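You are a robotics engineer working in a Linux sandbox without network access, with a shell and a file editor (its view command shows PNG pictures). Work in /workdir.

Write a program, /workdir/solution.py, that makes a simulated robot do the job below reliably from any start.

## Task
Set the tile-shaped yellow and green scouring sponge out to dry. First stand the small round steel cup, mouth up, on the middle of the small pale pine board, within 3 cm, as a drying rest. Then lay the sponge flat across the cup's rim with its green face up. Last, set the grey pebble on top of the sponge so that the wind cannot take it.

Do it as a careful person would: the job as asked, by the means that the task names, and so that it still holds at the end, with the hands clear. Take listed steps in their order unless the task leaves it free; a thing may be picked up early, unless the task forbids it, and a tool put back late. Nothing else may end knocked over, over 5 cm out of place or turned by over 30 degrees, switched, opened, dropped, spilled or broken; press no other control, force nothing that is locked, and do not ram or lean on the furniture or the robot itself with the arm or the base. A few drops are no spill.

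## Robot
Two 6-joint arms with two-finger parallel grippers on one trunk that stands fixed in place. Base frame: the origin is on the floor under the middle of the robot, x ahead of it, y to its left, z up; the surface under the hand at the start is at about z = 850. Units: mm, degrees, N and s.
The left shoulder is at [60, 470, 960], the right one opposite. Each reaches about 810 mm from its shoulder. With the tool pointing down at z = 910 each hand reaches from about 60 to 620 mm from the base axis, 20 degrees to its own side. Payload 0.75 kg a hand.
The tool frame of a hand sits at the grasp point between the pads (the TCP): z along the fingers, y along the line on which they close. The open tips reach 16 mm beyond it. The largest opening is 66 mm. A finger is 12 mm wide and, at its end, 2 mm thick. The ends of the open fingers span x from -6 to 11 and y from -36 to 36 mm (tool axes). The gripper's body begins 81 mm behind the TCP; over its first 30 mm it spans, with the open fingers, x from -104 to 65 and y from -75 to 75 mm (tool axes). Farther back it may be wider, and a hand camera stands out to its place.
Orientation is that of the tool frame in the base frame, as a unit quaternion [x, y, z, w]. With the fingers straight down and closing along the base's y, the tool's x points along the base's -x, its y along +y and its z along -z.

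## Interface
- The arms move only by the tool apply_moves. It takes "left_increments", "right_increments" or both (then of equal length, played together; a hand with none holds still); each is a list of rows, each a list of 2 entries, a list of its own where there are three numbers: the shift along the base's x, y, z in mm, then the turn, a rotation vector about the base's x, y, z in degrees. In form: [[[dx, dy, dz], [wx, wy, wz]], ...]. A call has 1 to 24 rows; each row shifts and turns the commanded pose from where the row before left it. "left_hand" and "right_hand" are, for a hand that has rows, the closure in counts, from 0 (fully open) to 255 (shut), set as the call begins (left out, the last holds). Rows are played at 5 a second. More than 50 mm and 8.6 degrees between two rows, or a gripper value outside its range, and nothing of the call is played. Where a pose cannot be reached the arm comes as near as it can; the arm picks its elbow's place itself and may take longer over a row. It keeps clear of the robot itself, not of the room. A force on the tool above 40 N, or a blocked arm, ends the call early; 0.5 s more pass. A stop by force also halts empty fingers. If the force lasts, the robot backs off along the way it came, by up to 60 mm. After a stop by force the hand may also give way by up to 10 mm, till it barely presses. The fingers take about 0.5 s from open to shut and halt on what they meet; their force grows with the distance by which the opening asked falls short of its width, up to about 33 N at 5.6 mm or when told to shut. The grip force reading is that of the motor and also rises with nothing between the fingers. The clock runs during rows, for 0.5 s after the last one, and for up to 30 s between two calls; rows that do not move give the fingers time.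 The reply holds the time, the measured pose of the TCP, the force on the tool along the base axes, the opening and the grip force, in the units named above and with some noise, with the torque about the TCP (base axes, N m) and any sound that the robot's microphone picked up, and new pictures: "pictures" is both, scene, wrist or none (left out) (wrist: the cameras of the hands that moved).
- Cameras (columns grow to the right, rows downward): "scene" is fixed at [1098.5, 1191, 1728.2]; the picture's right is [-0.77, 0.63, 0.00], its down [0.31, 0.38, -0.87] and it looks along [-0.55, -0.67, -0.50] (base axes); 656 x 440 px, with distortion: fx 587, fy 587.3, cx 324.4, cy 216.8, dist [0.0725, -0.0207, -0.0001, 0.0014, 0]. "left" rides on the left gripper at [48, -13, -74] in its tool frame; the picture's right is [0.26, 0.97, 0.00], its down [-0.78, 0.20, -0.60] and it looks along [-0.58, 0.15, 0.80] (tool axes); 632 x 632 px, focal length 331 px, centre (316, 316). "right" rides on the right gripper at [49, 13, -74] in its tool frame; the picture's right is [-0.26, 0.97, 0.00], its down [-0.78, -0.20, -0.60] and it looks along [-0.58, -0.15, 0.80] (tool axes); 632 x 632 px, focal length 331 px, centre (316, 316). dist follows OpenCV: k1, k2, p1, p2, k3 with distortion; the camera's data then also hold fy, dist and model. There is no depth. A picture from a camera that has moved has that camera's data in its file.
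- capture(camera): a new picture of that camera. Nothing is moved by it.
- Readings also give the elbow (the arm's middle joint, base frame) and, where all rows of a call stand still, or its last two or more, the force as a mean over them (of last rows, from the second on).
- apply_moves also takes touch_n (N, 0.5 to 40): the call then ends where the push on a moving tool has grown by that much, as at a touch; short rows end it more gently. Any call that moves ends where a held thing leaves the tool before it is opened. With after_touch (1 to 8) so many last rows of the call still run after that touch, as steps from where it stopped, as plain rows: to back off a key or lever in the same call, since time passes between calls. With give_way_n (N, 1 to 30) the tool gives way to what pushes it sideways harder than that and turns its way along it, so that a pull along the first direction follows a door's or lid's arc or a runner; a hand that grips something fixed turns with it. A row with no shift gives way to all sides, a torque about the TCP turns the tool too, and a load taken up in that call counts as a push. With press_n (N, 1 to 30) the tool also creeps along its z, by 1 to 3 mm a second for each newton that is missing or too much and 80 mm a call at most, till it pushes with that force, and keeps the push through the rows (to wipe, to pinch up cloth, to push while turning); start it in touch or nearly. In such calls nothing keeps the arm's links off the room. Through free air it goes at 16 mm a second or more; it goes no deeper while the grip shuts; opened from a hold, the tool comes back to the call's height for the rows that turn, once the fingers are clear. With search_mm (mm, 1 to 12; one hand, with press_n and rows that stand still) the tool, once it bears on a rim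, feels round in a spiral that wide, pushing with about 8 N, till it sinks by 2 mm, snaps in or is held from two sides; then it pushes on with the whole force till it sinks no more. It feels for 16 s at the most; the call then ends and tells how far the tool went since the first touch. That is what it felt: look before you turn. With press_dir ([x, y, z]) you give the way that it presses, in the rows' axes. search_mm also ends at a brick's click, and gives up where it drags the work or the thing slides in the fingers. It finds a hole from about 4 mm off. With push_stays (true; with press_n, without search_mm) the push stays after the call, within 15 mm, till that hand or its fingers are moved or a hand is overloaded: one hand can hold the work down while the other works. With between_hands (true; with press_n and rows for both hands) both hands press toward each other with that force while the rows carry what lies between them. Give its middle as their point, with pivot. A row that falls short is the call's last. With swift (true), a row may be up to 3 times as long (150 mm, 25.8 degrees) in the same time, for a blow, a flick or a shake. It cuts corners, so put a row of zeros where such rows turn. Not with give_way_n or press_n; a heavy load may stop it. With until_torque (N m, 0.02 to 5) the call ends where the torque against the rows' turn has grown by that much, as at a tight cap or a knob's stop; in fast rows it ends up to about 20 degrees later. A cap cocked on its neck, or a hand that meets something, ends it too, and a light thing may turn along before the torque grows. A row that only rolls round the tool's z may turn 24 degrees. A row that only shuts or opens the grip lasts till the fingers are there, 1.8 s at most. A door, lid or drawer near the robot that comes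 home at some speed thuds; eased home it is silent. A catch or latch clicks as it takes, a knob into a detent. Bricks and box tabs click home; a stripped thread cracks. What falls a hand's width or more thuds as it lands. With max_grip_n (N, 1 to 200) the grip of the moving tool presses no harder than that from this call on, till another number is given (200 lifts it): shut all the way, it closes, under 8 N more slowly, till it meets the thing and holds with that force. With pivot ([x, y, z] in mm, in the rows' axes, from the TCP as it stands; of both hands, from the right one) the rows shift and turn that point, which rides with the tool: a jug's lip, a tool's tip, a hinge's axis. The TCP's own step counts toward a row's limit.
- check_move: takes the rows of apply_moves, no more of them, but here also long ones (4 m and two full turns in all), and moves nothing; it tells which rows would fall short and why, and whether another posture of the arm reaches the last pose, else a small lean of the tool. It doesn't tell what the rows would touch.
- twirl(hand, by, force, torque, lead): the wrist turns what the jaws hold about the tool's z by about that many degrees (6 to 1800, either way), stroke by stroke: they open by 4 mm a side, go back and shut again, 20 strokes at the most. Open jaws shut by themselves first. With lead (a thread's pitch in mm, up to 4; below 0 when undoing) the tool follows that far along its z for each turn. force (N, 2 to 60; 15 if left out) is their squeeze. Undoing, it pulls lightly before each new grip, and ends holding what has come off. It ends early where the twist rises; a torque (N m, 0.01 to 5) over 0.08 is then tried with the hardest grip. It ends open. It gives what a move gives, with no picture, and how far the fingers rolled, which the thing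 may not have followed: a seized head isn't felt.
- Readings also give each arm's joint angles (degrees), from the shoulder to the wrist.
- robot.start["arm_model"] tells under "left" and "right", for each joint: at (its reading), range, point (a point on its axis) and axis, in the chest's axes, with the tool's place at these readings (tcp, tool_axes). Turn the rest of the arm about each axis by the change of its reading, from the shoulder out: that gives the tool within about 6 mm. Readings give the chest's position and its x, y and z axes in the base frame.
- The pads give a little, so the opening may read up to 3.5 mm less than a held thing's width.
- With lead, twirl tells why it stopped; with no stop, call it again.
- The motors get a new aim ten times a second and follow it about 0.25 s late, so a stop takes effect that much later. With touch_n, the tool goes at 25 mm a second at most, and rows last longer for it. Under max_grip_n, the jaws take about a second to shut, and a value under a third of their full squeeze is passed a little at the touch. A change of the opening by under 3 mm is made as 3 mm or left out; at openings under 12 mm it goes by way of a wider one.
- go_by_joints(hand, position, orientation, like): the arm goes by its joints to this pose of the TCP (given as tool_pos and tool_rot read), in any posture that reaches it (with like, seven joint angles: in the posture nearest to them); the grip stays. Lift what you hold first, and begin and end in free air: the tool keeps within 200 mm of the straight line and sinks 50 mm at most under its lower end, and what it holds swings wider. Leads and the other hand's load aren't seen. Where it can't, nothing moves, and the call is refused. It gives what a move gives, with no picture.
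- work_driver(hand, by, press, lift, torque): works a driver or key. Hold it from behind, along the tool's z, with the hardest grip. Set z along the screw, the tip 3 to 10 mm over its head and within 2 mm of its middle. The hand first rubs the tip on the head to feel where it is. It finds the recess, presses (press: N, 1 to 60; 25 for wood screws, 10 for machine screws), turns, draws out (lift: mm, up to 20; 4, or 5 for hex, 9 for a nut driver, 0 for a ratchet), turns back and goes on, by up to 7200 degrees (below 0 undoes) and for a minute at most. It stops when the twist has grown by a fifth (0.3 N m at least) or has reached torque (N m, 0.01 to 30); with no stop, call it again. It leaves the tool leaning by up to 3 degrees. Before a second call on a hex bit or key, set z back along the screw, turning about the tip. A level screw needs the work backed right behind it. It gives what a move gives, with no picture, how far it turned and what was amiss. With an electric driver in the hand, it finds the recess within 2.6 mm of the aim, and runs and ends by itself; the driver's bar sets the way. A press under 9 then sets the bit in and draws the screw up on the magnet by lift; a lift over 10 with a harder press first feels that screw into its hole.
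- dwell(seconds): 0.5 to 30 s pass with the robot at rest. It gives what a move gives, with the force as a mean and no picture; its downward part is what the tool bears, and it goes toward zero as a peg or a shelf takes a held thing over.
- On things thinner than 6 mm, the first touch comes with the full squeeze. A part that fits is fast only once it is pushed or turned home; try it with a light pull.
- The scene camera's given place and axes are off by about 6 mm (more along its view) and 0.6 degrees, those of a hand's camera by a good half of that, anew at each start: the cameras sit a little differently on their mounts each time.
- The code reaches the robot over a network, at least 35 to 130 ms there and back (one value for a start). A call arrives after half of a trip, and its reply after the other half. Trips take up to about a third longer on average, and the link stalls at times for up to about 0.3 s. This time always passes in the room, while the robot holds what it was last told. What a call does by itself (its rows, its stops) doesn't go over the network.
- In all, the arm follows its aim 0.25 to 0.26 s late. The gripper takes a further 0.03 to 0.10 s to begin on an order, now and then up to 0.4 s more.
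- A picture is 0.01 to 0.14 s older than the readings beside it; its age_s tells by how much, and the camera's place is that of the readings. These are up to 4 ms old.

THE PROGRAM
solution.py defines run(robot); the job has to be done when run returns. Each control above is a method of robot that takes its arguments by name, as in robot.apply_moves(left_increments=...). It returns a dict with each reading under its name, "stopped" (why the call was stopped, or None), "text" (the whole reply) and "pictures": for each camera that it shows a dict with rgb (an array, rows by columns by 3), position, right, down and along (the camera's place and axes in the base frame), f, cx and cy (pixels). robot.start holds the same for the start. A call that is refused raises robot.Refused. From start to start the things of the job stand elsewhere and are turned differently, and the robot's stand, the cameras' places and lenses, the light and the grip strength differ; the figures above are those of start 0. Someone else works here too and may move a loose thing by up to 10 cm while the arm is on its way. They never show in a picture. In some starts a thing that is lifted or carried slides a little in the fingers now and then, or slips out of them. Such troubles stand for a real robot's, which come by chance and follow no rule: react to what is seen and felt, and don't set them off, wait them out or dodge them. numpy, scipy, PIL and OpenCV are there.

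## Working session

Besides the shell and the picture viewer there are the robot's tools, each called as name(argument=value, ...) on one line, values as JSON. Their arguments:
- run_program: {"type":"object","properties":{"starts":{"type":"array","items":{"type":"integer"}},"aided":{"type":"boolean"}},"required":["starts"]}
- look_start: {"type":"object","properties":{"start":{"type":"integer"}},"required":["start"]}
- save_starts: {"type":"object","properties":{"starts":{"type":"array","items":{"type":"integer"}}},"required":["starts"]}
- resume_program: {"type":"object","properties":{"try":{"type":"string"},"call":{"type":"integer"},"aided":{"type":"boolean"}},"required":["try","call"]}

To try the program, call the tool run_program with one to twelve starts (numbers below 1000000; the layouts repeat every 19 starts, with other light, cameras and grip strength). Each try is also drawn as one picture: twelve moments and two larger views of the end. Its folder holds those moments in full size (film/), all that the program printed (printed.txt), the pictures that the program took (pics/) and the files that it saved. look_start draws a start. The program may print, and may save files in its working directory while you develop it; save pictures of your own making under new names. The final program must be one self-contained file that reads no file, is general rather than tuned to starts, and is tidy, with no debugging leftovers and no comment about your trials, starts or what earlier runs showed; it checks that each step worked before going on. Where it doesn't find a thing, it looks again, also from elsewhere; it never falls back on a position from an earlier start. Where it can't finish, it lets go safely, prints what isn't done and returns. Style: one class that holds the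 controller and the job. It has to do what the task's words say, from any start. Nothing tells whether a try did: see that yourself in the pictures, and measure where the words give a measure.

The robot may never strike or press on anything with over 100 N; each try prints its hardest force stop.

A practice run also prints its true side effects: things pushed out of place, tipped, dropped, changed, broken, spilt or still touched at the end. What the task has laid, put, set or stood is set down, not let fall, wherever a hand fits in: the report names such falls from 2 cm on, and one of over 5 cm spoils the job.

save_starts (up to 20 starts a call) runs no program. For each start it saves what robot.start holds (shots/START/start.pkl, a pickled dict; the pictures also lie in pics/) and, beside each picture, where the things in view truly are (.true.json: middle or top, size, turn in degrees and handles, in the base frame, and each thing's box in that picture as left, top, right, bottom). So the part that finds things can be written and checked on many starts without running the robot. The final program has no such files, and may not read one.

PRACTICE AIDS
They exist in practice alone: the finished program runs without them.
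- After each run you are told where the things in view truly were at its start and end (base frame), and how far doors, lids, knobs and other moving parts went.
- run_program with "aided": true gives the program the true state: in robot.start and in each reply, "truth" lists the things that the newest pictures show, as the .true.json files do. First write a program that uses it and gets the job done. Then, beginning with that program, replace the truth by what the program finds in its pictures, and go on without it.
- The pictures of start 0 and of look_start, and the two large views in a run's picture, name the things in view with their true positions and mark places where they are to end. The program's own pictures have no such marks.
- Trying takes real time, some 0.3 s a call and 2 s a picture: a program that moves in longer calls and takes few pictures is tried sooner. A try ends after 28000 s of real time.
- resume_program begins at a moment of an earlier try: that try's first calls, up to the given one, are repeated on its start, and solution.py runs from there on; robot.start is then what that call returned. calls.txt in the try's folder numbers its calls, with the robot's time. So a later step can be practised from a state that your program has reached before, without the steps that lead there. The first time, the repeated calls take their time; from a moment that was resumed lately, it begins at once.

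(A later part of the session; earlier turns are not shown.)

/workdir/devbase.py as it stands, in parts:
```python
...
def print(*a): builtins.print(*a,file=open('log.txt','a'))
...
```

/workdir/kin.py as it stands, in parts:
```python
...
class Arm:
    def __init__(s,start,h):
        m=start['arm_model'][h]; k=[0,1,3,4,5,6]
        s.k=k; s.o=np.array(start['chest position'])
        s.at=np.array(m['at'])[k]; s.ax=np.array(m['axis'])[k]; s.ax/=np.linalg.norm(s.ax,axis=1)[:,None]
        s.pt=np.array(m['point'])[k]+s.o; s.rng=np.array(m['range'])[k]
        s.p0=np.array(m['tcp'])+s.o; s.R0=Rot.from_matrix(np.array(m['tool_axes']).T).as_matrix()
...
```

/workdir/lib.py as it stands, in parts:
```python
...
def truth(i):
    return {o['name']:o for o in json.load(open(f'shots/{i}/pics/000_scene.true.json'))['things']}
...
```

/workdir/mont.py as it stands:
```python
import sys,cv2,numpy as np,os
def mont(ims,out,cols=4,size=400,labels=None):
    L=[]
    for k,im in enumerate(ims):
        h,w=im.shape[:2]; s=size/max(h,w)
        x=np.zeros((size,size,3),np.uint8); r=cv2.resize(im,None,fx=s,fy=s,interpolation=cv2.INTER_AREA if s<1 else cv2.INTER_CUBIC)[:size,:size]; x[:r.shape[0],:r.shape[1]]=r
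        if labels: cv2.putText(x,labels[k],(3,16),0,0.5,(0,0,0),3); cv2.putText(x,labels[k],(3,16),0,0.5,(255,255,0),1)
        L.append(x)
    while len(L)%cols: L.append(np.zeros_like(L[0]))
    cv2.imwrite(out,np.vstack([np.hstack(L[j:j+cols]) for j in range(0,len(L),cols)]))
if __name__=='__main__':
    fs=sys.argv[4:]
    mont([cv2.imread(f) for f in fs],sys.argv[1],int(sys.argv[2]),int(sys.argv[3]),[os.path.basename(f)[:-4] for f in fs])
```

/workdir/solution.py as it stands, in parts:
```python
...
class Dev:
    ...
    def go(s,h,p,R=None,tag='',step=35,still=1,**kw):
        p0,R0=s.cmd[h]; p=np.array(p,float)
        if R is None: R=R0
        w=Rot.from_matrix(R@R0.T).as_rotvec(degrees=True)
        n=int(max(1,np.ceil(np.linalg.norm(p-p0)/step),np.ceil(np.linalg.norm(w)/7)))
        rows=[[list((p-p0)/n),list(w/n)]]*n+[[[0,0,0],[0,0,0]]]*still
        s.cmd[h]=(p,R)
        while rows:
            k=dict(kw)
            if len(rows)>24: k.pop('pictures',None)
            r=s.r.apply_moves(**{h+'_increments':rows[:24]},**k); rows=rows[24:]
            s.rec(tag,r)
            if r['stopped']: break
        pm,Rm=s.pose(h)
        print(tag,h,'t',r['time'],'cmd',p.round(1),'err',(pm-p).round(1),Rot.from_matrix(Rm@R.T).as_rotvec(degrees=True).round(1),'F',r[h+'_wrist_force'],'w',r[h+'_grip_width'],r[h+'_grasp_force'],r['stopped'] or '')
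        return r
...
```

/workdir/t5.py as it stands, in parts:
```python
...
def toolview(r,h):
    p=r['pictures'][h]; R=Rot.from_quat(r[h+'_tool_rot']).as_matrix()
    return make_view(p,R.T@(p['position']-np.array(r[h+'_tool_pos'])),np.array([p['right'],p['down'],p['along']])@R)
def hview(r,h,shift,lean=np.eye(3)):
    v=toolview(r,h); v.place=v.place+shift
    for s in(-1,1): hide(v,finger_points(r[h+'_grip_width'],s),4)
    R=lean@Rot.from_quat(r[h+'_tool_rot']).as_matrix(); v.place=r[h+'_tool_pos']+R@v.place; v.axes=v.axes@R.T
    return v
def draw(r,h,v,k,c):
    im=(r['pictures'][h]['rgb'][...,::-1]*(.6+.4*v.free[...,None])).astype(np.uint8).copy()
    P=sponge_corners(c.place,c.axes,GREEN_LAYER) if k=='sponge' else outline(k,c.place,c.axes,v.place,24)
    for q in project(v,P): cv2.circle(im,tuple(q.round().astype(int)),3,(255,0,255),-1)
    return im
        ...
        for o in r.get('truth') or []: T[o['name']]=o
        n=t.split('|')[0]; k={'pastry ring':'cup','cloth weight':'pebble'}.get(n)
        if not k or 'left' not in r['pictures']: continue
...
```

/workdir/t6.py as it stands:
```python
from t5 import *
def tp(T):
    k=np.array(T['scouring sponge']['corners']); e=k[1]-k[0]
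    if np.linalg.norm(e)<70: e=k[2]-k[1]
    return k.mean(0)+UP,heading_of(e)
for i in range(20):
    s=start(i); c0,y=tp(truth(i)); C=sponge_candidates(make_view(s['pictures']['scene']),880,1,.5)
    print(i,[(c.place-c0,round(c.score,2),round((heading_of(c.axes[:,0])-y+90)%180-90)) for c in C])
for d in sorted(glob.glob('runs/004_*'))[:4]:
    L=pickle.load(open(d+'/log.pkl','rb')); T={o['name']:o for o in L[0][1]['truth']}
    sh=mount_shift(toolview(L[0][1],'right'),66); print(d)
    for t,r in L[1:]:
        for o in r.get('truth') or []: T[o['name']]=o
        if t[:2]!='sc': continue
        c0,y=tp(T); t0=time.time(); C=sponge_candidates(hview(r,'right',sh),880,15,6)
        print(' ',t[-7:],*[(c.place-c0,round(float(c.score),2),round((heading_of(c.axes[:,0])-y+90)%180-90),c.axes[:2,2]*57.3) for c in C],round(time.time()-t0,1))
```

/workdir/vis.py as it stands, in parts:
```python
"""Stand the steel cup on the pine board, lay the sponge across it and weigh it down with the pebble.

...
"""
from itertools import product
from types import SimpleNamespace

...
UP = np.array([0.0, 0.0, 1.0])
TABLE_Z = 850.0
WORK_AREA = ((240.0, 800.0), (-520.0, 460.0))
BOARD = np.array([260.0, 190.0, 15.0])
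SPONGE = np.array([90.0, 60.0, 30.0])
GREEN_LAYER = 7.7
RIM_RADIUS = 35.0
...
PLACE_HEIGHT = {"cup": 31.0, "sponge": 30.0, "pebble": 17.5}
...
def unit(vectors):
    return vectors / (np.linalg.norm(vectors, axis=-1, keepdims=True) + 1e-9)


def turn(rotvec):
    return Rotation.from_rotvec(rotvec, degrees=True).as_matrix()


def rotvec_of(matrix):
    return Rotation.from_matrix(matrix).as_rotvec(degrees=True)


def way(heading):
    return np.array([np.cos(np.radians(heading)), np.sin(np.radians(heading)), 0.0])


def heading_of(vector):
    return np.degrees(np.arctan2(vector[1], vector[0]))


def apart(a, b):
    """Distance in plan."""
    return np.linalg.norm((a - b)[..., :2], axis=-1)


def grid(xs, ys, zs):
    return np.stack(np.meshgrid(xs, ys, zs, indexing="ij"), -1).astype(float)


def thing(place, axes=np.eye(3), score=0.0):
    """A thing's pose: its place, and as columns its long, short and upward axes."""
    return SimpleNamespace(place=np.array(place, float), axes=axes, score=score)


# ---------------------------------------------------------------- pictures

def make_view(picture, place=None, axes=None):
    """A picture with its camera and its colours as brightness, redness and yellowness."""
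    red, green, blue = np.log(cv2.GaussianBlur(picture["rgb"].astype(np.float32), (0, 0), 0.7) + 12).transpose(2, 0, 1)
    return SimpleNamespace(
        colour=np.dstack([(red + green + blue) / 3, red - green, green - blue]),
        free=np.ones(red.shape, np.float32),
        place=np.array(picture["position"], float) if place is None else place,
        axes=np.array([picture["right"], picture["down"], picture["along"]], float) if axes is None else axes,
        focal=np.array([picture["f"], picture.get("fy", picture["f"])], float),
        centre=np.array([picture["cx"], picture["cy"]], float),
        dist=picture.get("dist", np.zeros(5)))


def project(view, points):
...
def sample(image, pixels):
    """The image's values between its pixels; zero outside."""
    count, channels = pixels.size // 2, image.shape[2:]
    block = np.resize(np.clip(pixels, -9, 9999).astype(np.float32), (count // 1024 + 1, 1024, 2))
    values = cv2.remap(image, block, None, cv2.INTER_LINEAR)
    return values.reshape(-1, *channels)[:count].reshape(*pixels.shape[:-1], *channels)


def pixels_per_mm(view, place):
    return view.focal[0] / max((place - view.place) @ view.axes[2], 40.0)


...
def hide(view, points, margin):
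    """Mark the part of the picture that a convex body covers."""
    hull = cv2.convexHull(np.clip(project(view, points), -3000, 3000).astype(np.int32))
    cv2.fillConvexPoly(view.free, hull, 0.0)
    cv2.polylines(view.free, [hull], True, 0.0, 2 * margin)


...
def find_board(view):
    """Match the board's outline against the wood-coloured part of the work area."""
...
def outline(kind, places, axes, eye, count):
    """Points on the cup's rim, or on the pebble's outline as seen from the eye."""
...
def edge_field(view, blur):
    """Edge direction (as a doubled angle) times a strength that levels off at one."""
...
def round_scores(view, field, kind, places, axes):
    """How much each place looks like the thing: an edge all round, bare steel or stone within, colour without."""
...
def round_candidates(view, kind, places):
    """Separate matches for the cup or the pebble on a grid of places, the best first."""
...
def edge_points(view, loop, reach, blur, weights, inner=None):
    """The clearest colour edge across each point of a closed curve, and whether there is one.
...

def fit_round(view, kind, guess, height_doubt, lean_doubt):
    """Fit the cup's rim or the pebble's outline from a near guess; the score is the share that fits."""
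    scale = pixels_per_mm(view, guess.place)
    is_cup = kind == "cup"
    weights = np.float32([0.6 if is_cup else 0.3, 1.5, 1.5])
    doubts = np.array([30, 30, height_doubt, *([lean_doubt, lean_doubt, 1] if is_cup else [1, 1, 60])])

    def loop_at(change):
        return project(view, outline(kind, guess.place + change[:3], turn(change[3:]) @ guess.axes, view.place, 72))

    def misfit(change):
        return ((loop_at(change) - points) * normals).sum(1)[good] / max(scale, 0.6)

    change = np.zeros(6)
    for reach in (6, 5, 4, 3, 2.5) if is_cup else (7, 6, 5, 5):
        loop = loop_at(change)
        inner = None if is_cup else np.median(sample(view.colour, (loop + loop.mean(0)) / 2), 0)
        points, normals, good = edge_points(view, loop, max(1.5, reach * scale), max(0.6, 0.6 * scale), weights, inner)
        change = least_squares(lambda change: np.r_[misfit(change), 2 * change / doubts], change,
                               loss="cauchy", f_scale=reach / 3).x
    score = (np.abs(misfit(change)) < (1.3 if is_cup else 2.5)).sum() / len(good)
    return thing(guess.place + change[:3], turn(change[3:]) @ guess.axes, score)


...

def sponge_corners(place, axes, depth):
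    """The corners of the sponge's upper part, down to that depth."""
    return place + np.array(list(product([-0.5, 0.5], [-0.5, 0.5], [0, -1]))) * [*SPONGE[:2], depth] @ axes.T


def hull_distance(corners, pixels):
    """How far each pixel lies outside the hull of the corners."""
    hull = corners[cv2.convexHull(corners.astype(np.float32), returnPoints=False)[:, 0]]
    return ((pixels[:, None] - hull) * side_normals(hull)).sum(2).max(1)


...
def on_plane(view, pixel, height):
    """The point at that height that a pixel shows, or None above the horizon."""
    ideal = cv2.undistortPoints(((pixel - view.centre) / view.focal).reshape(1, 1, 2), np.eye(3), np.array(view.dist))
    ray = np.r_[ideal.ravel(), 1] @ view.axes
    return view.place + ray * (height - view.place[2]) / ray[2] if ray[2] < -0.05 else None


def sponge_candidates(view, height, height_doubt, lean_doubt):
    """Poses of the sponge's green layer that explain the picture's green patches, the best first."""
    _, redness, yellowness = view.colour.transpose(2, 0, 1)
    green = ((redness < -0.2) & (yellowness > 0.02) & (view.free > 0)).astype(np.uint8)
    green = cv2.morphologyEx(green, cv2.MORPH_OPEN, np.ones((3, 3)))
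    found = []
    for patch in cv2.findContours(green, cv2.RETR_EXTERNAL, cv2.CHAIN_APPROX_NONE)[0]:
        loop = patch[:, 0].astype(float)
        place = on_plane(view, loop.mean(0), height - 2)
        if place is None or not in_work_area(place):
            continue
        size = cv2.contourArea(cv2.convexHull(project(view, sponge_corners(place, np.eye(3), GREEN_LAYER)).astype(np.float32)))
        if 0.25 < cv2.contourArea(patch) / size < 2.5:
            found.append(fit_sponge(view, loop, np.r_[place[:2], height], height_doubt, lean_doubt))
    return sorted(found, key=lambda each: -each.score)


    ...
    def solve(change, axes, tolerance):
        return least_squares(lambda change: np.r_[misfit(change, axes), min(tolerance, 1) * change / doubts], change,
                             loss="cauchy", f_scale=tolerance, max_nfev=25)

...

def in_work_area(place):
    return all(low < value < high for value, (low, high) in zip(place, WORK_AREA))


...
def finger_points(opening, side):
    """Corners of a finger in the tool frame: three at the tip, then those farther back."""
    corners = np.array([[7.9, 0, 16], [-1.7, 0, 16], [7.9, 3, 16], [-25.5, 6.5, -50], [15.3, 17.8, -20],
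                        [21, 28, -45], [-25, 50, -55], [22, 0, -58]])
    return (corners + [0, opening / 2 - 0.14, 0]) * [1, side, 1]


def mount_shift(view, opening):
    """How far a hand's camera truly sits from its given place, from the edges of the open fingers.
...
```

View /workdir/pics/a.png

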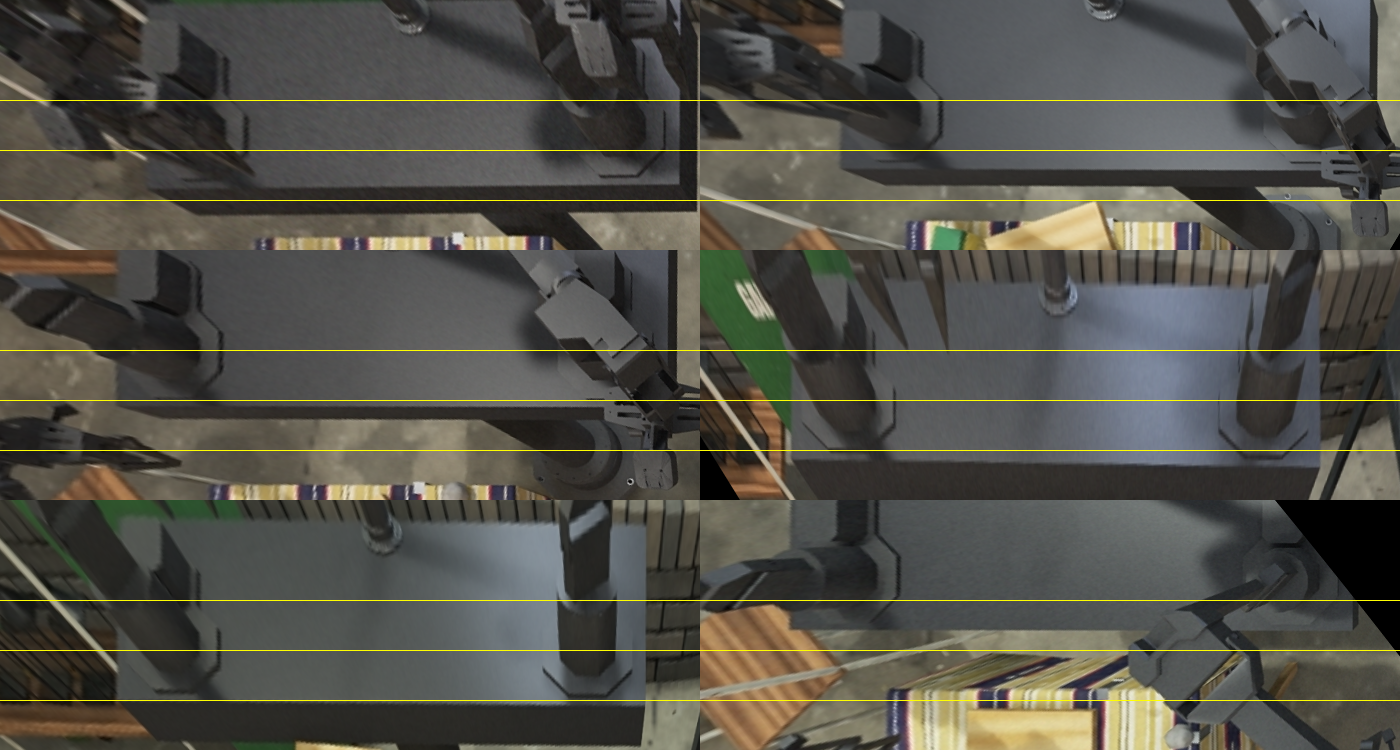

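```bash
cd /workdir; python3 - <<'E'
s=open('vis.py').read()
s=s.replace('''def thing(place''','''def solve(misfit, start, doubts, tolerance):
    """Least squares that discounts misfits beyond the tolerance, and keeps each change near zero by its doubt."""
    def residuals(change):
        off = misfit(change)
        return np.r_[np.sign(off) * tolerance * np.sqrt(np.log1p((off / tolerance) ** 2)), change / doubts]
    return least_squares(residuals, start, max_nfev=25)


def thing(place''')
s=s.replace('''        change = least_squares(lambda change: np.r_[misfit(change), 2 * change / doubts], change,
                               loss="cauchy", f_scale=reach / 3).x
''','''        change = solve(misfit, change, doubts / (2 if is_cup else 4), reach / 3).x
''')
s=s.replace('''def fit_round(view, kind, guess, height_doubt, lean_doubt):''','''def fit_round(view, kind, guess, height_doubt, turn_doubt):''')
s=s.replace("[lean_doubt, lean_doubt, 1] if is_cup else [1, 1, 60]","[turn_doubt, turn_doubt, 1] if is_cup else [2, 2, 6 * turn_doubt]")
s=s.replace("doubts = np.array([30, 30, height_doubt,","doubts = np.array([40, 40, height_doubt,")
a=s.index("def sponge_candidates"); b=s.index("def in_work_area")
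s=s[:a]+'''def green_mask(view):
    _, redness, yellowness = view.colour.transpose(2, 0, 1)
    green = ((redness < -0.2) & (yellowness > 0.02) & (view.free > 0)).astype(np.uint8)
    return cv2.morphologyEx(green, cv2.MORPH_OPEN, np.ones((3, 3)))


def green_patches(view):
    patches = cv2.findContours(green_mask(view), cv2.RETR_EXTERNAL, cv2.CHAIN_APPROX_NONE)[0]
    return [patch[:, 0].astype(np.float32) for patch in patches if len(patch) > 30]


def sponge_candidates(view, height, height_doubt, turn_doubt):
    """Poses of the sponge that explain the picture's green patches, the best first."""
    found = []
    for patch in green_patches(view):
        place = on_plane(view, patch.mean(0), height)
        if place is None or not in_work_area(place):
            continue
        corners = project(view, sponge_corners(thing(place), GREEN_LAYER)).astype(np.float32)
        if 0.25 < cv2.contourArea(patch) / cv2.contourArea(cv2.convexHull(corners)) < 3:
            guesses = [thing(place, turn(UP * yaw)) for yaw in range(0, 180, 30)]
            found.append(fit_sponge(view, [patch], guesses, height_doubt, turn_doubt))
    return sorted(found, key=lambda each: -each.score)


def follow_sponge(view, guess, height_doubt, turn_doubt):
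    """Fit the sponge from a near guess."""
    corners = project(view, sponge_corners(guess, GREEN_LAYER))
    near = [patch for patch in green_patches(view) if hull_distance(corners, patch).min() < 0]
    return fit_sponge(view, near, [guess], height_doubt, turn_doubt)


def fit_sponge(view, patches, guesses, height_doubt, turn_doubt):
    """Fit the green layer's silhouette to the patches' borders; the score is the share that fits."""
    scale = pixels_per_mm(view, guesses[0].place)
    points = np.zeros((0, 2))
    for patch in patches:
        loop = gaussian_filter1d(patch, min(2.0, scale), axis=0, mode="wrap")[::max(1, len(patch) // 120)]
        edge, _, good = edge_points(view, loop, 2.5, 0.7, np.float32([0.5, 1.5, 0.5]))
        points = np.vstack([points, edge[good]])
    if len(points) < 20:
        return thing(guesses[0].place)
    doubts = np.array([60, 60, height_doubt, turn_doubt, turn_doubt, 200])

    def changed(guess, change):
        return thing(guess.place + change[:3], turn(change[3:]) @ guess.axes)

    def misfit_for(guess):
        return lambda change: hull_distance(project(view, sponge_corners(changed(guess, change), GREEN_LAYER)), points) / scale

    rough, guess = min(((solve(misfit_for(guess), np.zeros(6), doubts / 3, 3), guess) for guess in guesses),
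                       key=lambda each: each[0].cost)
    misfit = misfit_for(guess)
    change = solve(misfit, solve(misfit, rough.x, doubts, 1).x, doubts, 0.4).x
    found = changed(guess, change)
    inside = project(view, found.place + grid(np.linspace(-0.4, 0.4, 9), np.linspace(-0.4, 0.4, 7), [0]) * SPONGE @ found.axes.T)
    filled = sample(green_mask(view), inside).sum() / max(sample(view.free, inside).sum(), 10)
    found.score = (np.abs(misfit(change)) < 1 + 0.8 / scale).mean() * min(1, filled)
    return found


'''+s[b:]
s=s.replace('''def sponge_corners(place, axes, depth):
    """The corners of the sponge's upper part, down to that depth."""
    return place + np.array(list(product([-0.5, 0.5], [-0.5, 0.5], [0, -1]))) * [*SPONGE[:2], depth] @ axes.T''','''def sponge_corners(sponge, depth):
    """The corners of the sponge's upper part, down to that depth."""
    corners = np.array(list(product([-0.5, 0.5], [-0.5, 0.5], [0, -1]))) * [*SPONGE[:2], depth]
    return sponge.place + corners @ sponge.axes.T''')
s=s.replace("((pixel - view.centre) / view.focal).reshape(1, 1, 2), np.eye(3), np.array(view.dist))","((pixel - view.centre) / view.focal).reshape(1, 1, 2), np.eye(3), view.dist)")
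s=s.replace('dist=picture.get("dist", np.zeros(5)))','dist=np.array(picture.get("dist", np.zeros(5)), float))')
s=s.replace("from itertools import product\n","from functools import cache\nfrom itertools import product\n")
open('vis.py','w').write(s)
E
sed -i 's/sponge_corners(c.place,c.axes,GREEN_LAYER)/sponge_corners(c,GREEN_LAYER)/' t5.py; sed -i 's/880,1,.5/880,.5,.3/' t6.py
python3 t6.py | sed 's/array//g;s/np.float64//g' | head -33
cat > job.py <<'E'


# ---------------------------------------------------------------- grips and their cost

HANDS = ("left", "right")
UPPER_ARM, FOREARM, WRIST_TO_TCP = 306.0, 300.0, 200.0
WRIST_REACH = 590.0
PARK = {"left": np.array([300.0, 520.0, 1070.0]), "right": np.array([300.0, -520.0, 1070.0])}

FULL_OPENING = 66.0
OPENING = {"cup": 46.0, "sponge": FULL_OPENING, "pebble": FULL_OPENING}
HELD_WIDTH = {"cup": (2.0, 16.0), "sponge": (38.0, 58.0), "pebble": (34.0, 62.0)}
SPONGE_SQUEEZED = 46.0
TIP_HEIGHT = {"cup": 7.0, "sponge": 6.0, "pebble": 4.0}
RADIUS = {"cup": 37.0, "sponge": 52.0, "pebble": 30.0}
THICKNESS = {"cup": 31.0, "sponge": 30.0, "pebble": 35.0}
BEST_TILT = {"cup": 20.0, "sponge": 32.0, "pebble": 15.0}

# Points on the underside of the fingers and of the gripper's body, in the tool frame.
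GRIPPER = np.vstack([grid([-6, 11], [-36, 36], [16]).reshape(-1, 3),
                     grid([-14, 16], [-51, 51], [-20]).reshape(-1, 3),
                     grid([-25, 25], [-66, 66], [-50]).reshape(-1, 3),
                     grid([-104, -60, -20, 25, 65], [-75, -38, 0, 38, 75], [-81]).reshape(-1, 3),
                     grid([65], [-75, -38, 0, 38, 75], [-111, -150]).reshape(-1, 3)])


def tool_axes(heading, tilt):
    """The tool leaning from straight down toward the heading, its fingers closing across that heading."""
    side, along = way(heading + 90), way(heading) * np.sin(np.radians(tilt)) - UP * np.cos(np.radians(tilt))
    return np.c_[np.cross(side, along), side, along]


def tilting(normal):
    """The least turn that takes the vertical to the normal."""
    return turn(unit(np.cross(UP, normal)) * slant(normal))


def slant(normal):
    return np.degrees(np.arccos(np.clip(normal[2], -1, 1)))


def nearest_turn(heading, wanted):
    """The heading or its opposite, whichever is nearer to the wanted one."""
    return wanted + (heading - wanted + 90) % 180 - 90


def grip_pose(kind, target, heading, tilt, side):
    """Where the tool takes a thing: the cup by its wall on one side, the others across their width."""
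    axes = tool_axes(heading, tilt)
    up = TIP_HEIGHT[kind] - axes[2] @ [8, 0, 16] - PLACE_HEIGHT[kind]
    ahead = {"cup": -0.08 * tilt, "sponge": -18.0, "pebble": -up * np.tan(np.radians(tilt))}[kind]
    offset = way(heading) * ahead + way(heading + 90) * side * (RIM_RADIUS - 2.5) + UP * up
    lean = tilting(target.axes[:, 2])
    return target.place + lean @ offset, lean @ axes


def posture_cost(shoulder, tcp, axes):
    """How awkward a pose is for the arm: stretched, with a straight or turned-over wrist, or twisted."""
    to_wrist = tcp - WRIST_TO_TCP * axes[:, 2] - shoulder
    reach, bearing = np.linalg.norm(to_wrist), heading_of(to_wrist)
    twist = abs((heading_of(axes[:, 1]) - 90 - bearing + 180) % 360 - 180)
    if reach > WRIST_REACH or twist > 130:
        return np.inf
    pitch = np.arcsin(to_wrist[2] / reach) - np.arccos((FOREARM ** 2 + reach ** 2 - UPPER_ARM ** 2) / (2 * FOREARM * reach))
    bend = np.degrees(np.arccos(np.clip(axes[:, 2] @ (way(bearing) * np.cos(pitch) + UP * np.sin(pitch)), -1, 1)))
    under = axes[:, 2] @ (way(bearing) * np.sin(pitch) - UP * np.cos(pitch))
    return max(0, reach - 570) / 5 + max(0, 25 - bend) * 0.6 + max(0, -under) * 60 + (twist / 45) ** 2


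def beyond_board(board, points):
    """How far points lie outside the board in plan; negative within it."""
    return (np.abs((points - board.place) @ board.axes) - BOARD / 2)[..., :2].max(-1)


# ---------------------------------------------------------------- the controller and the job

class SpongeDrying:
    """Looks, plans, carries and checks until cup, sponge and pebble are stacked on the board.

    The arm's readings are some degrees and millimetres off, so every grip and every placing is aimed
    from the picture of the hand that makes it. A step that goes wrong raises RuntimeError, after which
    the hands clear away and the job goes on from what is then seen.
    """

    def __init__(self, robot):
        self.robot = robot
        self.now = dict(robot.start)
        chest = np.array(self.now["chest position"])
        self.shoulder = {hand: chest + self.now["arm_model"][hand]["point"][1] for hand in HANDS}
        self.lag = {hand: np.zeros(3) for hand in HANDS}
        self.lean = {hand: np.eye(3) for hand in HANDS}
        self.camera = {hand: self.camera_in_tool(hand, robot.start["pictures"][hand]) for hand in HANDS}
        self.board = None
        self.known = {}
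        self.scene_shift = np.zeros(3)
        self.held = None
        self.done = []

    # ------------------------------------------------------------ moving

    def tcp(self, hand):
        return np.array(self.now[hand + "_tool_pos"], float)

    def width(self, hand):
        return self.now[hand + "_grip_width"]

    def read_axes(self, hand):
        return Rotation.from_quat(self.now[hand + "_tool_rot"]).as_matrix()

    def swivel(self, hand):
        return turn(UP * heading_of(self.tcp(hand) - WRIST_TO_TCP * self.read_axes(hand)[:, 2] - self.shoulder[hand]))

    def axes(self, hand):
        """The tool's axes, corrected by the lean that the pictures have shown."""
        swivel = self.swivel(hand)
        return swivel @ self.lean[hand] @ swivel.T @ self.read_axes(hand)

    def play(self, hand, rows, **options):
        for first in range(0, len(rows), 24):
            self.now.update(self.robot.apply_moves(**{hand + "_increments": rows[first:first + 24]}, **options))
            if self.now["stopped"]:
                self.lag[hand] = np.zeros(3)
                raise RuntimeError(f"the {hand} hand was stopped: {self.now['stopped']}")

    def shift(self, hand, shift, rotvec=np.zeros(3)):
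        """Shift and turn the tool's aim, easing in and out, and keep count of how far the tool trails it."""
        pace, spin = (14, 3.5) if self.held else (30, 5.5)
        progress = np.linspace(0, 1, 2 + int(max(np.linalg.norm(shift) / pace, np.linalg.norm(rotvec) / spin)))
        shares = np.r_[np.diff(progress ** 2 * (3 - 2 * progress)), 0]
        before = self.tcp(hand)
        self.play(hand, [[(shift * share).tolist(), (rotvec * share).tolist()] for share in shares])
        self.lag[hand] = self.lag[hand] + shift - (self.tcp(hand) - before)

    def step(self, hand, place, axes=None):
        """One move by what is missing between the measured pose and the wanted one."""
        rotvec = np.zeros(3) if axes is None else rotvec_of(axes @ self.axes(hand).T)
        self.shift(hand, place - self.tcp(hand), rotvec)
        if np.linalg.norm(self.lag[hand]) > 55:
            self.shift(hand, -self.lag[hand])
            self.lag[hand] = np.zeros(3)
            raise RuntimeError(f"the {hand} hand does not get where it is sent")

    def reach(self, hand, place, axes, across=6.0, high=8.0):
        """Step until the tool is within the tolerances, in plan and in height."""
        for _ in range(5):
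            missing = place - self.tcp(hand)
            askew = np.linalg.norm(rotvec_of(axes @ self.axes(hand).T))
            if np.linalg.norm(missing[:2]) < across and abs(missing[2]) < high and askew < max(1.5, across):
                return
            if abs(missing[2]) < high:
                missing[2] = 0
            self.step(hand, self.tcp(hand) + missing, axes)

    def rise(self, hand, height):
        """Go straight up to at least about that height."""
        start = self.tcp(hand)
        for _ in range(4):
            if self.tcp(hand)[2] > height - 4:
                return
            slack = np.clip(12 - self.lag[hand][2], 0, 20)
            self.step(hand, np.r_[start[:2], height + slack])

    def travel(self, hand, place, axes):
        """Take the empty hand to a pose, clear of the things on the way."""
        clear = max([TABLE_Z + 40] + [each.place[2] + 20 for each in self.known.values()]) + 35
        self.rise(hand, min(clear, place[2]))
        if apart(place, self.tcp(hand)) > 120:
            self.step(hand, np.r_[place[:2], max(place[2], clear) + 15], axes)
        self.reach(hand, place, axes, 10, 12)

    def lower(self, hand, place, axes, feel=0.0):
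        """Sink to a place, correcting sideways, and up to `feel` farther; tell whether something firm was met."""
        sinking, stalled = False, 0.0
        for _ in range(24):
            height = self.tcp(hand)[2]
            left = height - place[2] + feel
            if left < 1:
                break
            drop = min(left + (0 if sinking else 3), max(4.0, 0.45 * (height - place[2])))
            self.step(hand, np.r_[place[:2], height - drop], axes)
            short = drop - (height - self.tcp(hand)[2])
            stalled = stalled + short if short > 0.55 * drop and sinking and height < place[2] + 14 else 0.0
            sinking |= short < 0.4 * drop
            if stalled > 5 or self.lag[hand][2] < -22:
                self.shift(hand, UP * max(stalled, 5))
                return True
        return False

    def set_fingers(self, hand, opening, force=200, rows=3):
        count = int(round(255 * (1 - opening / FULL_OPENING)))
        self.play(hand, [[[0, 0, 0], [0, 0, 0]]] * rows, max_grip_n=force, **{hand + "_hand": count})

    def park(self, *hands):
        for hand in hands:
            if np.linalg.norm(self.tcp(hand) - PARK[hand]) > 40:
                self.travel(hand, PARK[hand], tool_axes(0, 0))
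            if self.width(hand) < FULL_OPENING - 2:
                self.set_fingers(hand, FULL_OPENING)

    # ------------------------------------------------------------ looking

    def camera_in_tool(self, hand, picture):
        axes = self.read_axes(hand)
        return SimpleNamespace(place=(picture["position"] - self.tcp(hand)) @ axes, shift=np.zeros(3),
                               axes=np.array([picture["right"], picture["down"], picture["along"]]) @ axes,
                               brightest=picture["rgb"], pictures=0)

    def capture(self, camera):
        return self.robot.capture(camera=camera)["pictures"][camera]

    def hand_view(self, hand):
        """A new picture of the hand's camera, with the fingers masked out."""
        picture, camera = self.capture(hand), self.camera[hand]
        if self.width(hand) > FULL_OPENING - 0.5 and camera.pictures < 8:
            camera.brightest = np.maximum(camera.brightest, picture["rgb"])
            camera.pictures += 1
            camera.shift = mount_shift(make_view({**picture, "rgb": camera.brightest}, camera.place, camera.axes), FULL_OPENING)
        view = make_view(picture, camera.place + camera.shift, camera.axes)
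        for side in (-1, 1):
            hide(view, finger_points(self.width(hand), side), 4)
        axes = self.axes(hand)
        view.place, view.axes = self.tcp(hand) + axes @ view.place, view.axes @ axes.T
        return view

    def support_height(self, place):
        return TABLE_Z + BOARD[2] * (beyond_board(self.board, place) < 0)

    def search(self, view, kind, around, span, heights):
        """The best match for a thing in a hand's view, within the span of a place, or None."""
        if kind == "sponge":
            found = [each for each in sponge_candidates(view, np.mean(heights), 25, 10) if each.score > 0.75]
        else:
            steps = np.arange(-span, span + 1, 3.0)
            guesses = round_candidates(view, kind, grid(steps + around[0], steps + around[1], heights))
            found = [fit_round(view, kind, guess, 20, 10) for guess in guesses[:2] if guess.score > 0.45]
            found = [each for each in found if each.score > 0.55]
        if kind == "pebble" and "cup" in self.known and "sponge" not in self.done:
            found = [each for each in found if apart(each.place, self.known["cup"].place) > 45]
        found = [each for each in found if apart(each.place, around) < 1.5 * span and in_work_area(each.place)
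                 and min(heights) - 25 < each.place[2] < max(heights) + 25]
        return found[0] if found else None

    def follow(self, view, kind, guess):
        """A thing's pose from a near guess, or None if it is not there."""
        if kind == "sponge":
            found = follow_sponge(view, guess, 15, 10)
            return found if found.score > 0.7 and np.linalg.norm(found.place - guess.place) < 25 else None
        field = edge_field(view, 2.0 * pixels_per_mm(view, guess.place))
        steps = np.arange(-14, 15, 2.0)
        places = guess.place + grid(steps, steps, [-6, 0, 6] if kind == "cup" else [0]).reshape(-1, 3)
        scores = round_scores(view, field, kind, places, guess.axes)
        if scores.max() < 0.25:
            return None
        found = fit_round(view, kind, thing(places[scores.argmax()], guess.axes), 10 if kind == "cup" else 5, 5)
        return found if found.score > 0.4 else None

    def note(self, hand, kind, seen):
        """Remember a sighting. A cup or sponge that looks about level shows how the hand truly leans."""
        swivel, tcp = self.swivel(hand), self.tcp(hand)
        righting = tilting(seen.axes[:, 2]).T
        lean = swivel.T @ righting @ swivel @ self.lean[hand]
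        if kind == "pebble":
            seen = thing(seen.place, righting @ seen.axes)
        elif slant(lean[:, 2]) < 9:
            self.lean[hand] = lean
            seen = thing(tcp + righting @ (seen.place - tcp), righting @ seen.axes)
        self.known[kind] = seen
        return seen

    def look_pose(self, hand, place):
        """The most upright pose in reach from which the hand's camera has the place in full view, or None."""
        heading = heading_of(place - self.shoulder[hand])
        for tilt, back in ((0, 30), (10, 30), (20, 20), (30, 20), (35, 40), (35, 90)):
            axes = tool_axes(heading, tilt)
            tcp = place - 125 * axes[:, 2] - way(heading) * back
            if posture_cost(self.shoulder[hand], tcp + UP * 20, axes) < np.inf:
                return tcp, axes
        return None

    def look_for(self, hand, kind, around):
        """Look down on a place with one hand and search its surroundings."""
        pose = self.look_pose(hand, around)
        if pose is None:
            return None
        self.park(*set(HANDS) - {hand})
        self.travel(hand, *pose)
        lowest = TABLE_Z + PLACE_HEIGHT[kind]
        seen = self.search(self.hand_view(hand), kind, around, 135, np.arange(lowest - 12, max(lowest, around[2]) + 30, 15))
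        return seen and self.note(hand, kind, seen)

    def scene_candidates(self, view, kind, height):
        """Matches in the scene picture, as the hands would place them."""
        if kind == "sponge":
            found = sponge_candidates(view, height, 0.5, 0.3)
        else:
            found = round_candidates(view, kind, grid(np.arange(*WORK_AREA[0], 3), np.arange(*WORK_AREA[1], 3), [height]))
        if kind == "pebble" and "cup" in self.known:
            found = [each for each in found if apart(each.place + self.scene_shift, self.known["cup"].place) > 45]
        return [thing(each.place + self.scene_shift, each.axes, each.score) for each in found if each.score > 0.33]

    def survey(self):
        """With the hands out of the way, find the board and the loose things in the scene picture."""
        self.park(*HANDS)
        view = make_view(self.capture("scene"))
        board = find_board(view)
        if board is None:
            raise RuntimeError("the board is not in sight")
        self.board = thing(board.place + self.scene_shift, board.axes)
        for kind in STACK:
            found = kind not in self.done and self.scene_candidates(view, kind, TABLE_Z + PLACE_HEIGHT[kind])
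            if found:
                self.known[kind] = found[0]
        return view

    def nearer_hand(self, place):
        return min(HANDS, key=lambda hand: apart(place, self.shoulder[hand]))

    def locate(self, kind, hand=None):
        """Find a thing with a hand's camera: where it was last seen, by the scene picture, or all over the table."""
        def leads():
            height = TABLE_Z + PLACE_HEIGHT[kind]
            if kind in self.known:
                yield self.known[kind].place
            yield from (each.place for each in self.scene_candidates(self.survey(), kind, height)[:3])
            yield from grid([400, 590], [270, 90, -90, -290], [height]).reshape(-1, 3)

        for place in leads():
            looker = hand if hand and self.look_pose(hand, place) else self.nearer_hand(place)
            if self.look_for(looker, kind, place):
                return looker
        self.known.pop(kind, None)
        raise RuntimeError(f"the {kind} is not to be found")

    def tie_scene(self, kind):
        """Learn how the scene camera's places differ from the hands', from a thing that both see."""
        seen = self.known[kind]
        found = self.scene_candidates(make_view(self.capture("scene")), kind, self.support_height(seen.place) + PLACE_HEIGHT[kind])
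        for each in found:
            if each.score > 0.45 and apart(each.place, seen.place) < 45:
                change = (seen.place - each.place) * [1, 1, 0]
                self.scene_shift = self.scene_shift + change
                self.board.place = self.board.place + change
                return

    # ------------------------------------------------------------ planning

    def room_around(self, points, ignore):
        """The least gap between the points and the other things."""
        gaps = [np.maximum(apart(points, each.place) - RADIUS[kind],
                           points[:, 2] - (each.place[2] - PLACE_HEIGHT[kind] + THICKNESS[kind])).min()
                for kind, each in self.known.items() if kind not in ignore]
        if points[:, 2].min() < self.board.place[2] and beyond_board(self.board, points[points[:, 2].argmin()]) > 0:
            gaps.append(np.maximum(beyond_board(self.board, points), points[:, 2] - self.board.place[2]).min() + 10)
        return min(gaps, default=np.inf)

    def grip_options(self, kind, target, headings, ignore):
        """For each hand, tilt and side, the cost and the heading of the best grip on a thing so placed."""
        options = {}
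        for hand, tilt, side in product(HANDS, range(0, 46, 5), (-1, 1) if kind == "cup" else (0,)):
            bearing = heading_of(target.place - self.shoulder[hand])
            for heading, cost in headings or [(bearing + off, 0) for off in (0, -20, 20, -45, 45)]:
                tcp, axes = grip_pose(kind, target, heading, tilt, side)
                above = tcp + UP * 50 - way(bearing) * 8
                cost += max(posture_cost(self.shoulder[hand], place, axes) for place in (tcp, above))
                if cost < options.get((hand, tilt, side), (np.inf,))[0]:
                    cost += max(0, 25 - self.room_around(tcp + GRIPPER @ axes.T, ignore)) ** 2 / 10
                    options[hand, tilt, side] = min(options.get((hand, tilt, side), (np.inf,)), (cost, heading))
        return options

    def free_spots(self, kind):
        """Places on the board and on the table between the things where a thing may be set down for a while."""
        edge = BOARD[:2] / 2 - 40
        on_board = self.board.place + grid(*(np.linspace(-each, each, 3) for each in edge), [0]).reshape(-1, 3) @ self.board.axes.T
        start = self.known[kind].place
        on_table = [np.r_[(start + (self.board.place - start) * share)[:2], TABLE_Z] for share in (0.3, 0.45, 0.6)]
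        spots = [*on_board, *(spot for spot in on_table if beyond_board(self.board, spot) > RADIUS[kind] + 15)]
        return [spot for spot in spots if all(apart(spot, each.place) > RADIUS[kind] + RADIUS[other] + 12
                                              for other, each in self.known.items() if other != kind)]

    def plan(self, kind, goal):
        """Choose hand and grip for taking a thing to its goal, or to a spot on the way if that is too awkward.

        Without a goal, the thing is only set aside.
        """
        def headings(yaw):
            offsets = {"cup": [], "sponge": [0], "pebble": [0, -15, 15, -30, 30]}[kind]
            return [(yaw + half + off, (off / 12) ** 2) for off in offsets for half in (0, 180)]

        def join(takes, puts, spot):
            plans = [SimpleNamespace(cost=takes[key][0] + puts[key][0] + ((key[1] - BEST_TILT[kind]) / 10) ** 2,
                                     kind=kind, hand=key[0], tilt=key[1], side=key[2],
                                     take=takes[key][1], put=puts[key][1], spot=spot)
                     for key in takes.keys() & puts.keys()]
            return min(plans, key=lambda each: each.cost, default=SimpleNamespace(cost=np.inf))

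        seen, stack = self.known[kind], STACK[:STACK.index(kind) + 1]
        lifted = lambda spot: thing(spot + UP * PLACE_HEIGHT[kind])
        below = [each for each in stack if each == kind or apart(self.known[each].place, seen.place) < 40]
        takes = self.grip_options(kind, seen, headings(heading_of(seen.axes[:, 0])), below)
        puts = {} if goal is None else self.grip_options(kind, lifted(goal), None, stack)
        best = join(takes, puts, None)
        if best.cost > DETOUR_COST:
            for spot, yaw in product(self.free_spots(kind), [0] if kind == "cup" else range(-60, 91, 30)):
                there = self.grip_options(kind, lifted(spot), headings(yaw)[:2], [kind])
                plan = join(takes, there, spot)
                plan.cost += 0 if goal is None else DETOUR_COST + join(there, puts, None).cost
                best = min(best, plan, key=lambda each: each.cost)
        if best.cost == np.inf:
            raise RuntimeError(f"no hand can carry the {kind}")
        return best

    # ------------------------------------------------------------ carrying

    def take(self, plan):
        """Come down on the thing, looking again on the way, and grip it."""
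        hand, kind = plan.hand, plan.kind

        def pose():
            seen = self.known[kind]
            heading = nearest_turn(heading_of(seen.axes[:, 0]), plan.take) if kind == "sponge" else plan.take
            return grip_pose(kind, seen, heading, plan.tilt, plan.side)

        def look():
            seen = self.follow(self.hand_view(hand), kind, self.known[kind])
            if seen is None:
                raise RuntimeError(f"the {kind} is no longer where it was")
            self.note(hand, kind, seen)

        place, axes = pose()
        self.travel(hand, place + UP * 90 - way(plan.take) * 25, axes)
        look()
        if kind == "cup":
            self.set_fingers(hand, OPENING[kind])
        place, axes = pose()
        self.reach(hand, place + UP * 58, axes, 4, 8)
        look()
        place, axes = pose()
        self.lower(hand, place + UP * 36, axes)
        for _ in range(4):
            look()
            place, axes = pose()
            off = place - self.tcp(hand)
            if abs(off @ axes[:, 1]) < (1.2 if kind == "sponge" else 3) and apart(place, self.tcp(hand)) < 5:
                break
            self.reach(hand, np.r_[place[:2], max(self.tcp(hand)[2] - 1, place[2] + 30)], axes, 1.2, 5)
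        self.lower(hand, place, axes)
        if self.tcp(hand)[2] > place[2] + 8:
            raise RuntimeError(f"the fingers do not get round the {kind}")
        if kind == "sponge":
            self.set_fingers(hand, SPONGE_SQUEEZED, rows=4)
        else:
            self.set_fingers(hand, 0, force=25, rows=7)
        if not HELD_WIDTH[kind][0] < self.width(hand) < HELD_WIDTH[kind][1]:
            raise RuntimeError(f"the grip missed the {kind}")
        seen, axes = self.known.pop(kind), self.axes(hand)
        in_tool = (seen.place - self.tcp(hand)) @ axes
        in_tool[1] = (seen.place - place) @ axes[:, 1]
        self.held = SimpleNamespace(hand=hand, kind=kind, place=in_tool, axes=axes.T @ seen.axes)

    def held_pose(self):
        axes = self.axes(self.held.hand)
        return thing(self.tcp(self.held.hand) + axes @ self.held.place, axes @ self.held.axes)

    def put_pose(self, plan, spot):
        """The tool's pose that has the held thing level on the spot."""
        axes = tool_axes(plan.put, plan.tilt)
        axes = tilting(axes @ self.held.axes[:, 2]).T @ axes
        return spot + UP * PLACE_HEIGHT[plan.kind] - axes @ self.held.place, axes

    def carry(self, plan, place, axes):
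        """Lift the held thing just clear of all on its way, and take it to above a pose."""
        hand, kind = plan.hand, plan.kind
        start, first = self.tcp(hand), self.axes(hand)
        rotvec = rotvec_of(axes @ first.T)
        stages = 1 + int(max(apart(place, start) / 110, np.linalg.norm(rotvec) / 40))
        hang = start[2] - self.held_pose().place[2] + PLACE_HEIGHT[kind]
        body = np.vstack([GRIPPER, self.held.place + (grid([-1, 0, 1], [-1, 0, 1], [0]).reshape(-1, 3) * 0.8 * RADIUS[kind]
                                                      - UP * PLACE_HEIGHT[kind]) @ self.held.axes.T])

        def along(share, height):
            return np.r_[(start + (place - start) * share)[:2], height], turn(rotvec * share) @ first

        def clear_height(stage):
            poses = [along(share, 0) for share in np.linspace(stage, stage + 1, 6) / stages]
            points = np.vstack([tcp + body @ turned.T for tcp, turned in poses])
            height = max(self.board.place[2] + hang, start[2] * (stage == 0), place[2] * (stage == stages - 1)) + 22
            while self.room_around(points + UP * height, []) < 22:
                height += 4
            return height

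        for stage in range(stages):
            height = clear_height(stage)
            self.rise(hand, height)
            self.step(hand, *along((stage + 1) / stages, max(height, self.tcp(hand)[2] - 8)))

    def view_past_held(self, hand):
        view, held = self.hand_view(hand), self.held_pose()
        if self.held.kind == "sponge":
            hide(view, sponge_corners(held, SPONGE[2]), 12)
        else:
            hide(view, outline("pebble", held.place, held.axes, view.place, 24), 14)
        return view

    def put(self, plan, spot, onto=None):
        """Set the held thing down on a spot, or on another thing as the hand sees it, and let go."""
        hand, kind = plan.hand, plan.kind
        place, axes = self.put_pose(plan, spot)
        if onto:
            self.carry(plan, place + UP * 30 - way(plan.put) * 25, axes)
            for height, back in ((65, 25), (35, 8)):
                self.reach(hand, place + UP * height - way(plan.put) * back, axes, 5, 8)
                view = self.view_past_held(hand)
                guess = self.known[onto]
                seen = (height < 50 and self.follow(view, onto, guess)) or self.search(view, onto, guess.place, 30 if height < 50 else 120, guess.place[2] + np.array([-12, 0, 12]))
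                if seen:
                    spot = self.note(hand, onto, seen).place
                    place, axes = self.put_pose(plan, spot)
        else:
            self.carry(plan, place, axes)
        self.reach(hand, place + UP * 22, axes, 3, 12)
        self.lower(hand, place, axes, feel=2 if onto else 16)
        self.let_go()

    def let_go(self):
        hand, kind = self.held.hand, self.held.kind
        self.known[kind], self.held = self.held_pose(), None
        self.set_fingers(hand, 30 if kind == "cup" else FULL_OPENING, rows=4)
        self.rise(hand, self.tcp(hand)[2] + 45)
        if kind == "cup":
            self.set_fingers(hand, FULL_OPENING)

    def bring(self, kind, goal, onto=None):
        """Find a thing and take it to the spot that goal() gives, if need be by way of the other hand."""
        for _ in range(3):
            plan = self.plan(kind, goal()) if kind in self.known else None
            looker = self.locate(kind, plan and plan.hand)
            if kind == "cup":
                self.tie_scene(kind)
            plan = self.plan(kind, goal())
            if plan.hand != looker and not self.look_for(plan.hand, kind, self.known[kind].place):
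                continue
            self.take(plan)
            if plan.spot is None:
                self.put(plan, goal(), onto)
                return plan.hand
            self.put(plan, plan.spot)
            if goal() is None:
                return plan.hand
        raise RuntimeError(f"the {kind} did not get to its place")

    def recover(self):
        """After a mishap: set down what is still held, open the fingers and lift the hands."""
        if self.held:
            hand, held = self.held.hand, self.held_pose()
            self.set_fingers(hand, self.width(hand), rows=1) if False else None
            self.known[self.held.kind] = thing(np.r_[held.place[:2], TABLE_Z + PLACE_HEIGHT[self.held.kind]], held.axes)
            self.held = None
        for hand in HANDS:
            if np.linalg.norm(self.tcp(hand) - PARK[hand]) > 40:
                if self.width(hand) < 28 or self.width(hand) > 36:
                    self.set_fingers(hand, 30 if self.width(hand) < 28 else FULL_OPENING)
                self.rise(hand, self.tcp(hand)[2] + 45)

    # ------------------------------------------------------------ the job

    def stand_cup(self):
        hand = self.bring("cup", lambda: self.board.place)
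        self.look_for(hand, "cup", self.known["cup"].place)
        self.done.append("cup")
        view = self.survey()
        found = self.scene_candidates(view, "cup", self.board.place[2] + PLACE_HEIGHT["cup"])
        print("cup off", found[0].place - self.board.place)

    def lay_sponge(self):
        hand = self.bring("sponge", lambda: self.known["cup"].place, "cup")
        self.look_for(hand, "sponge", self.known["sponge"].place)
        self.done.append("sponge")
        self.survey()

    def weigh_down(self):
        hand = self.bring("pebble", lambda: self.known["sponge"].place, "sponge")
        self.look_for(hand, "pebble", self.known["pebble"].place)
        self.done.append("pebble")
        self.survey()

    def run(self):
        for _ in range(8):
            try:
                self.survey()
                for step in (self.stand_cup, self.lay_sponge, self.weigh_down)[len(self.done):]:
                    step()
                return
            except (RuntimeError, self.robot.Refused) as trouble:
                print("Trying again:", trouble)
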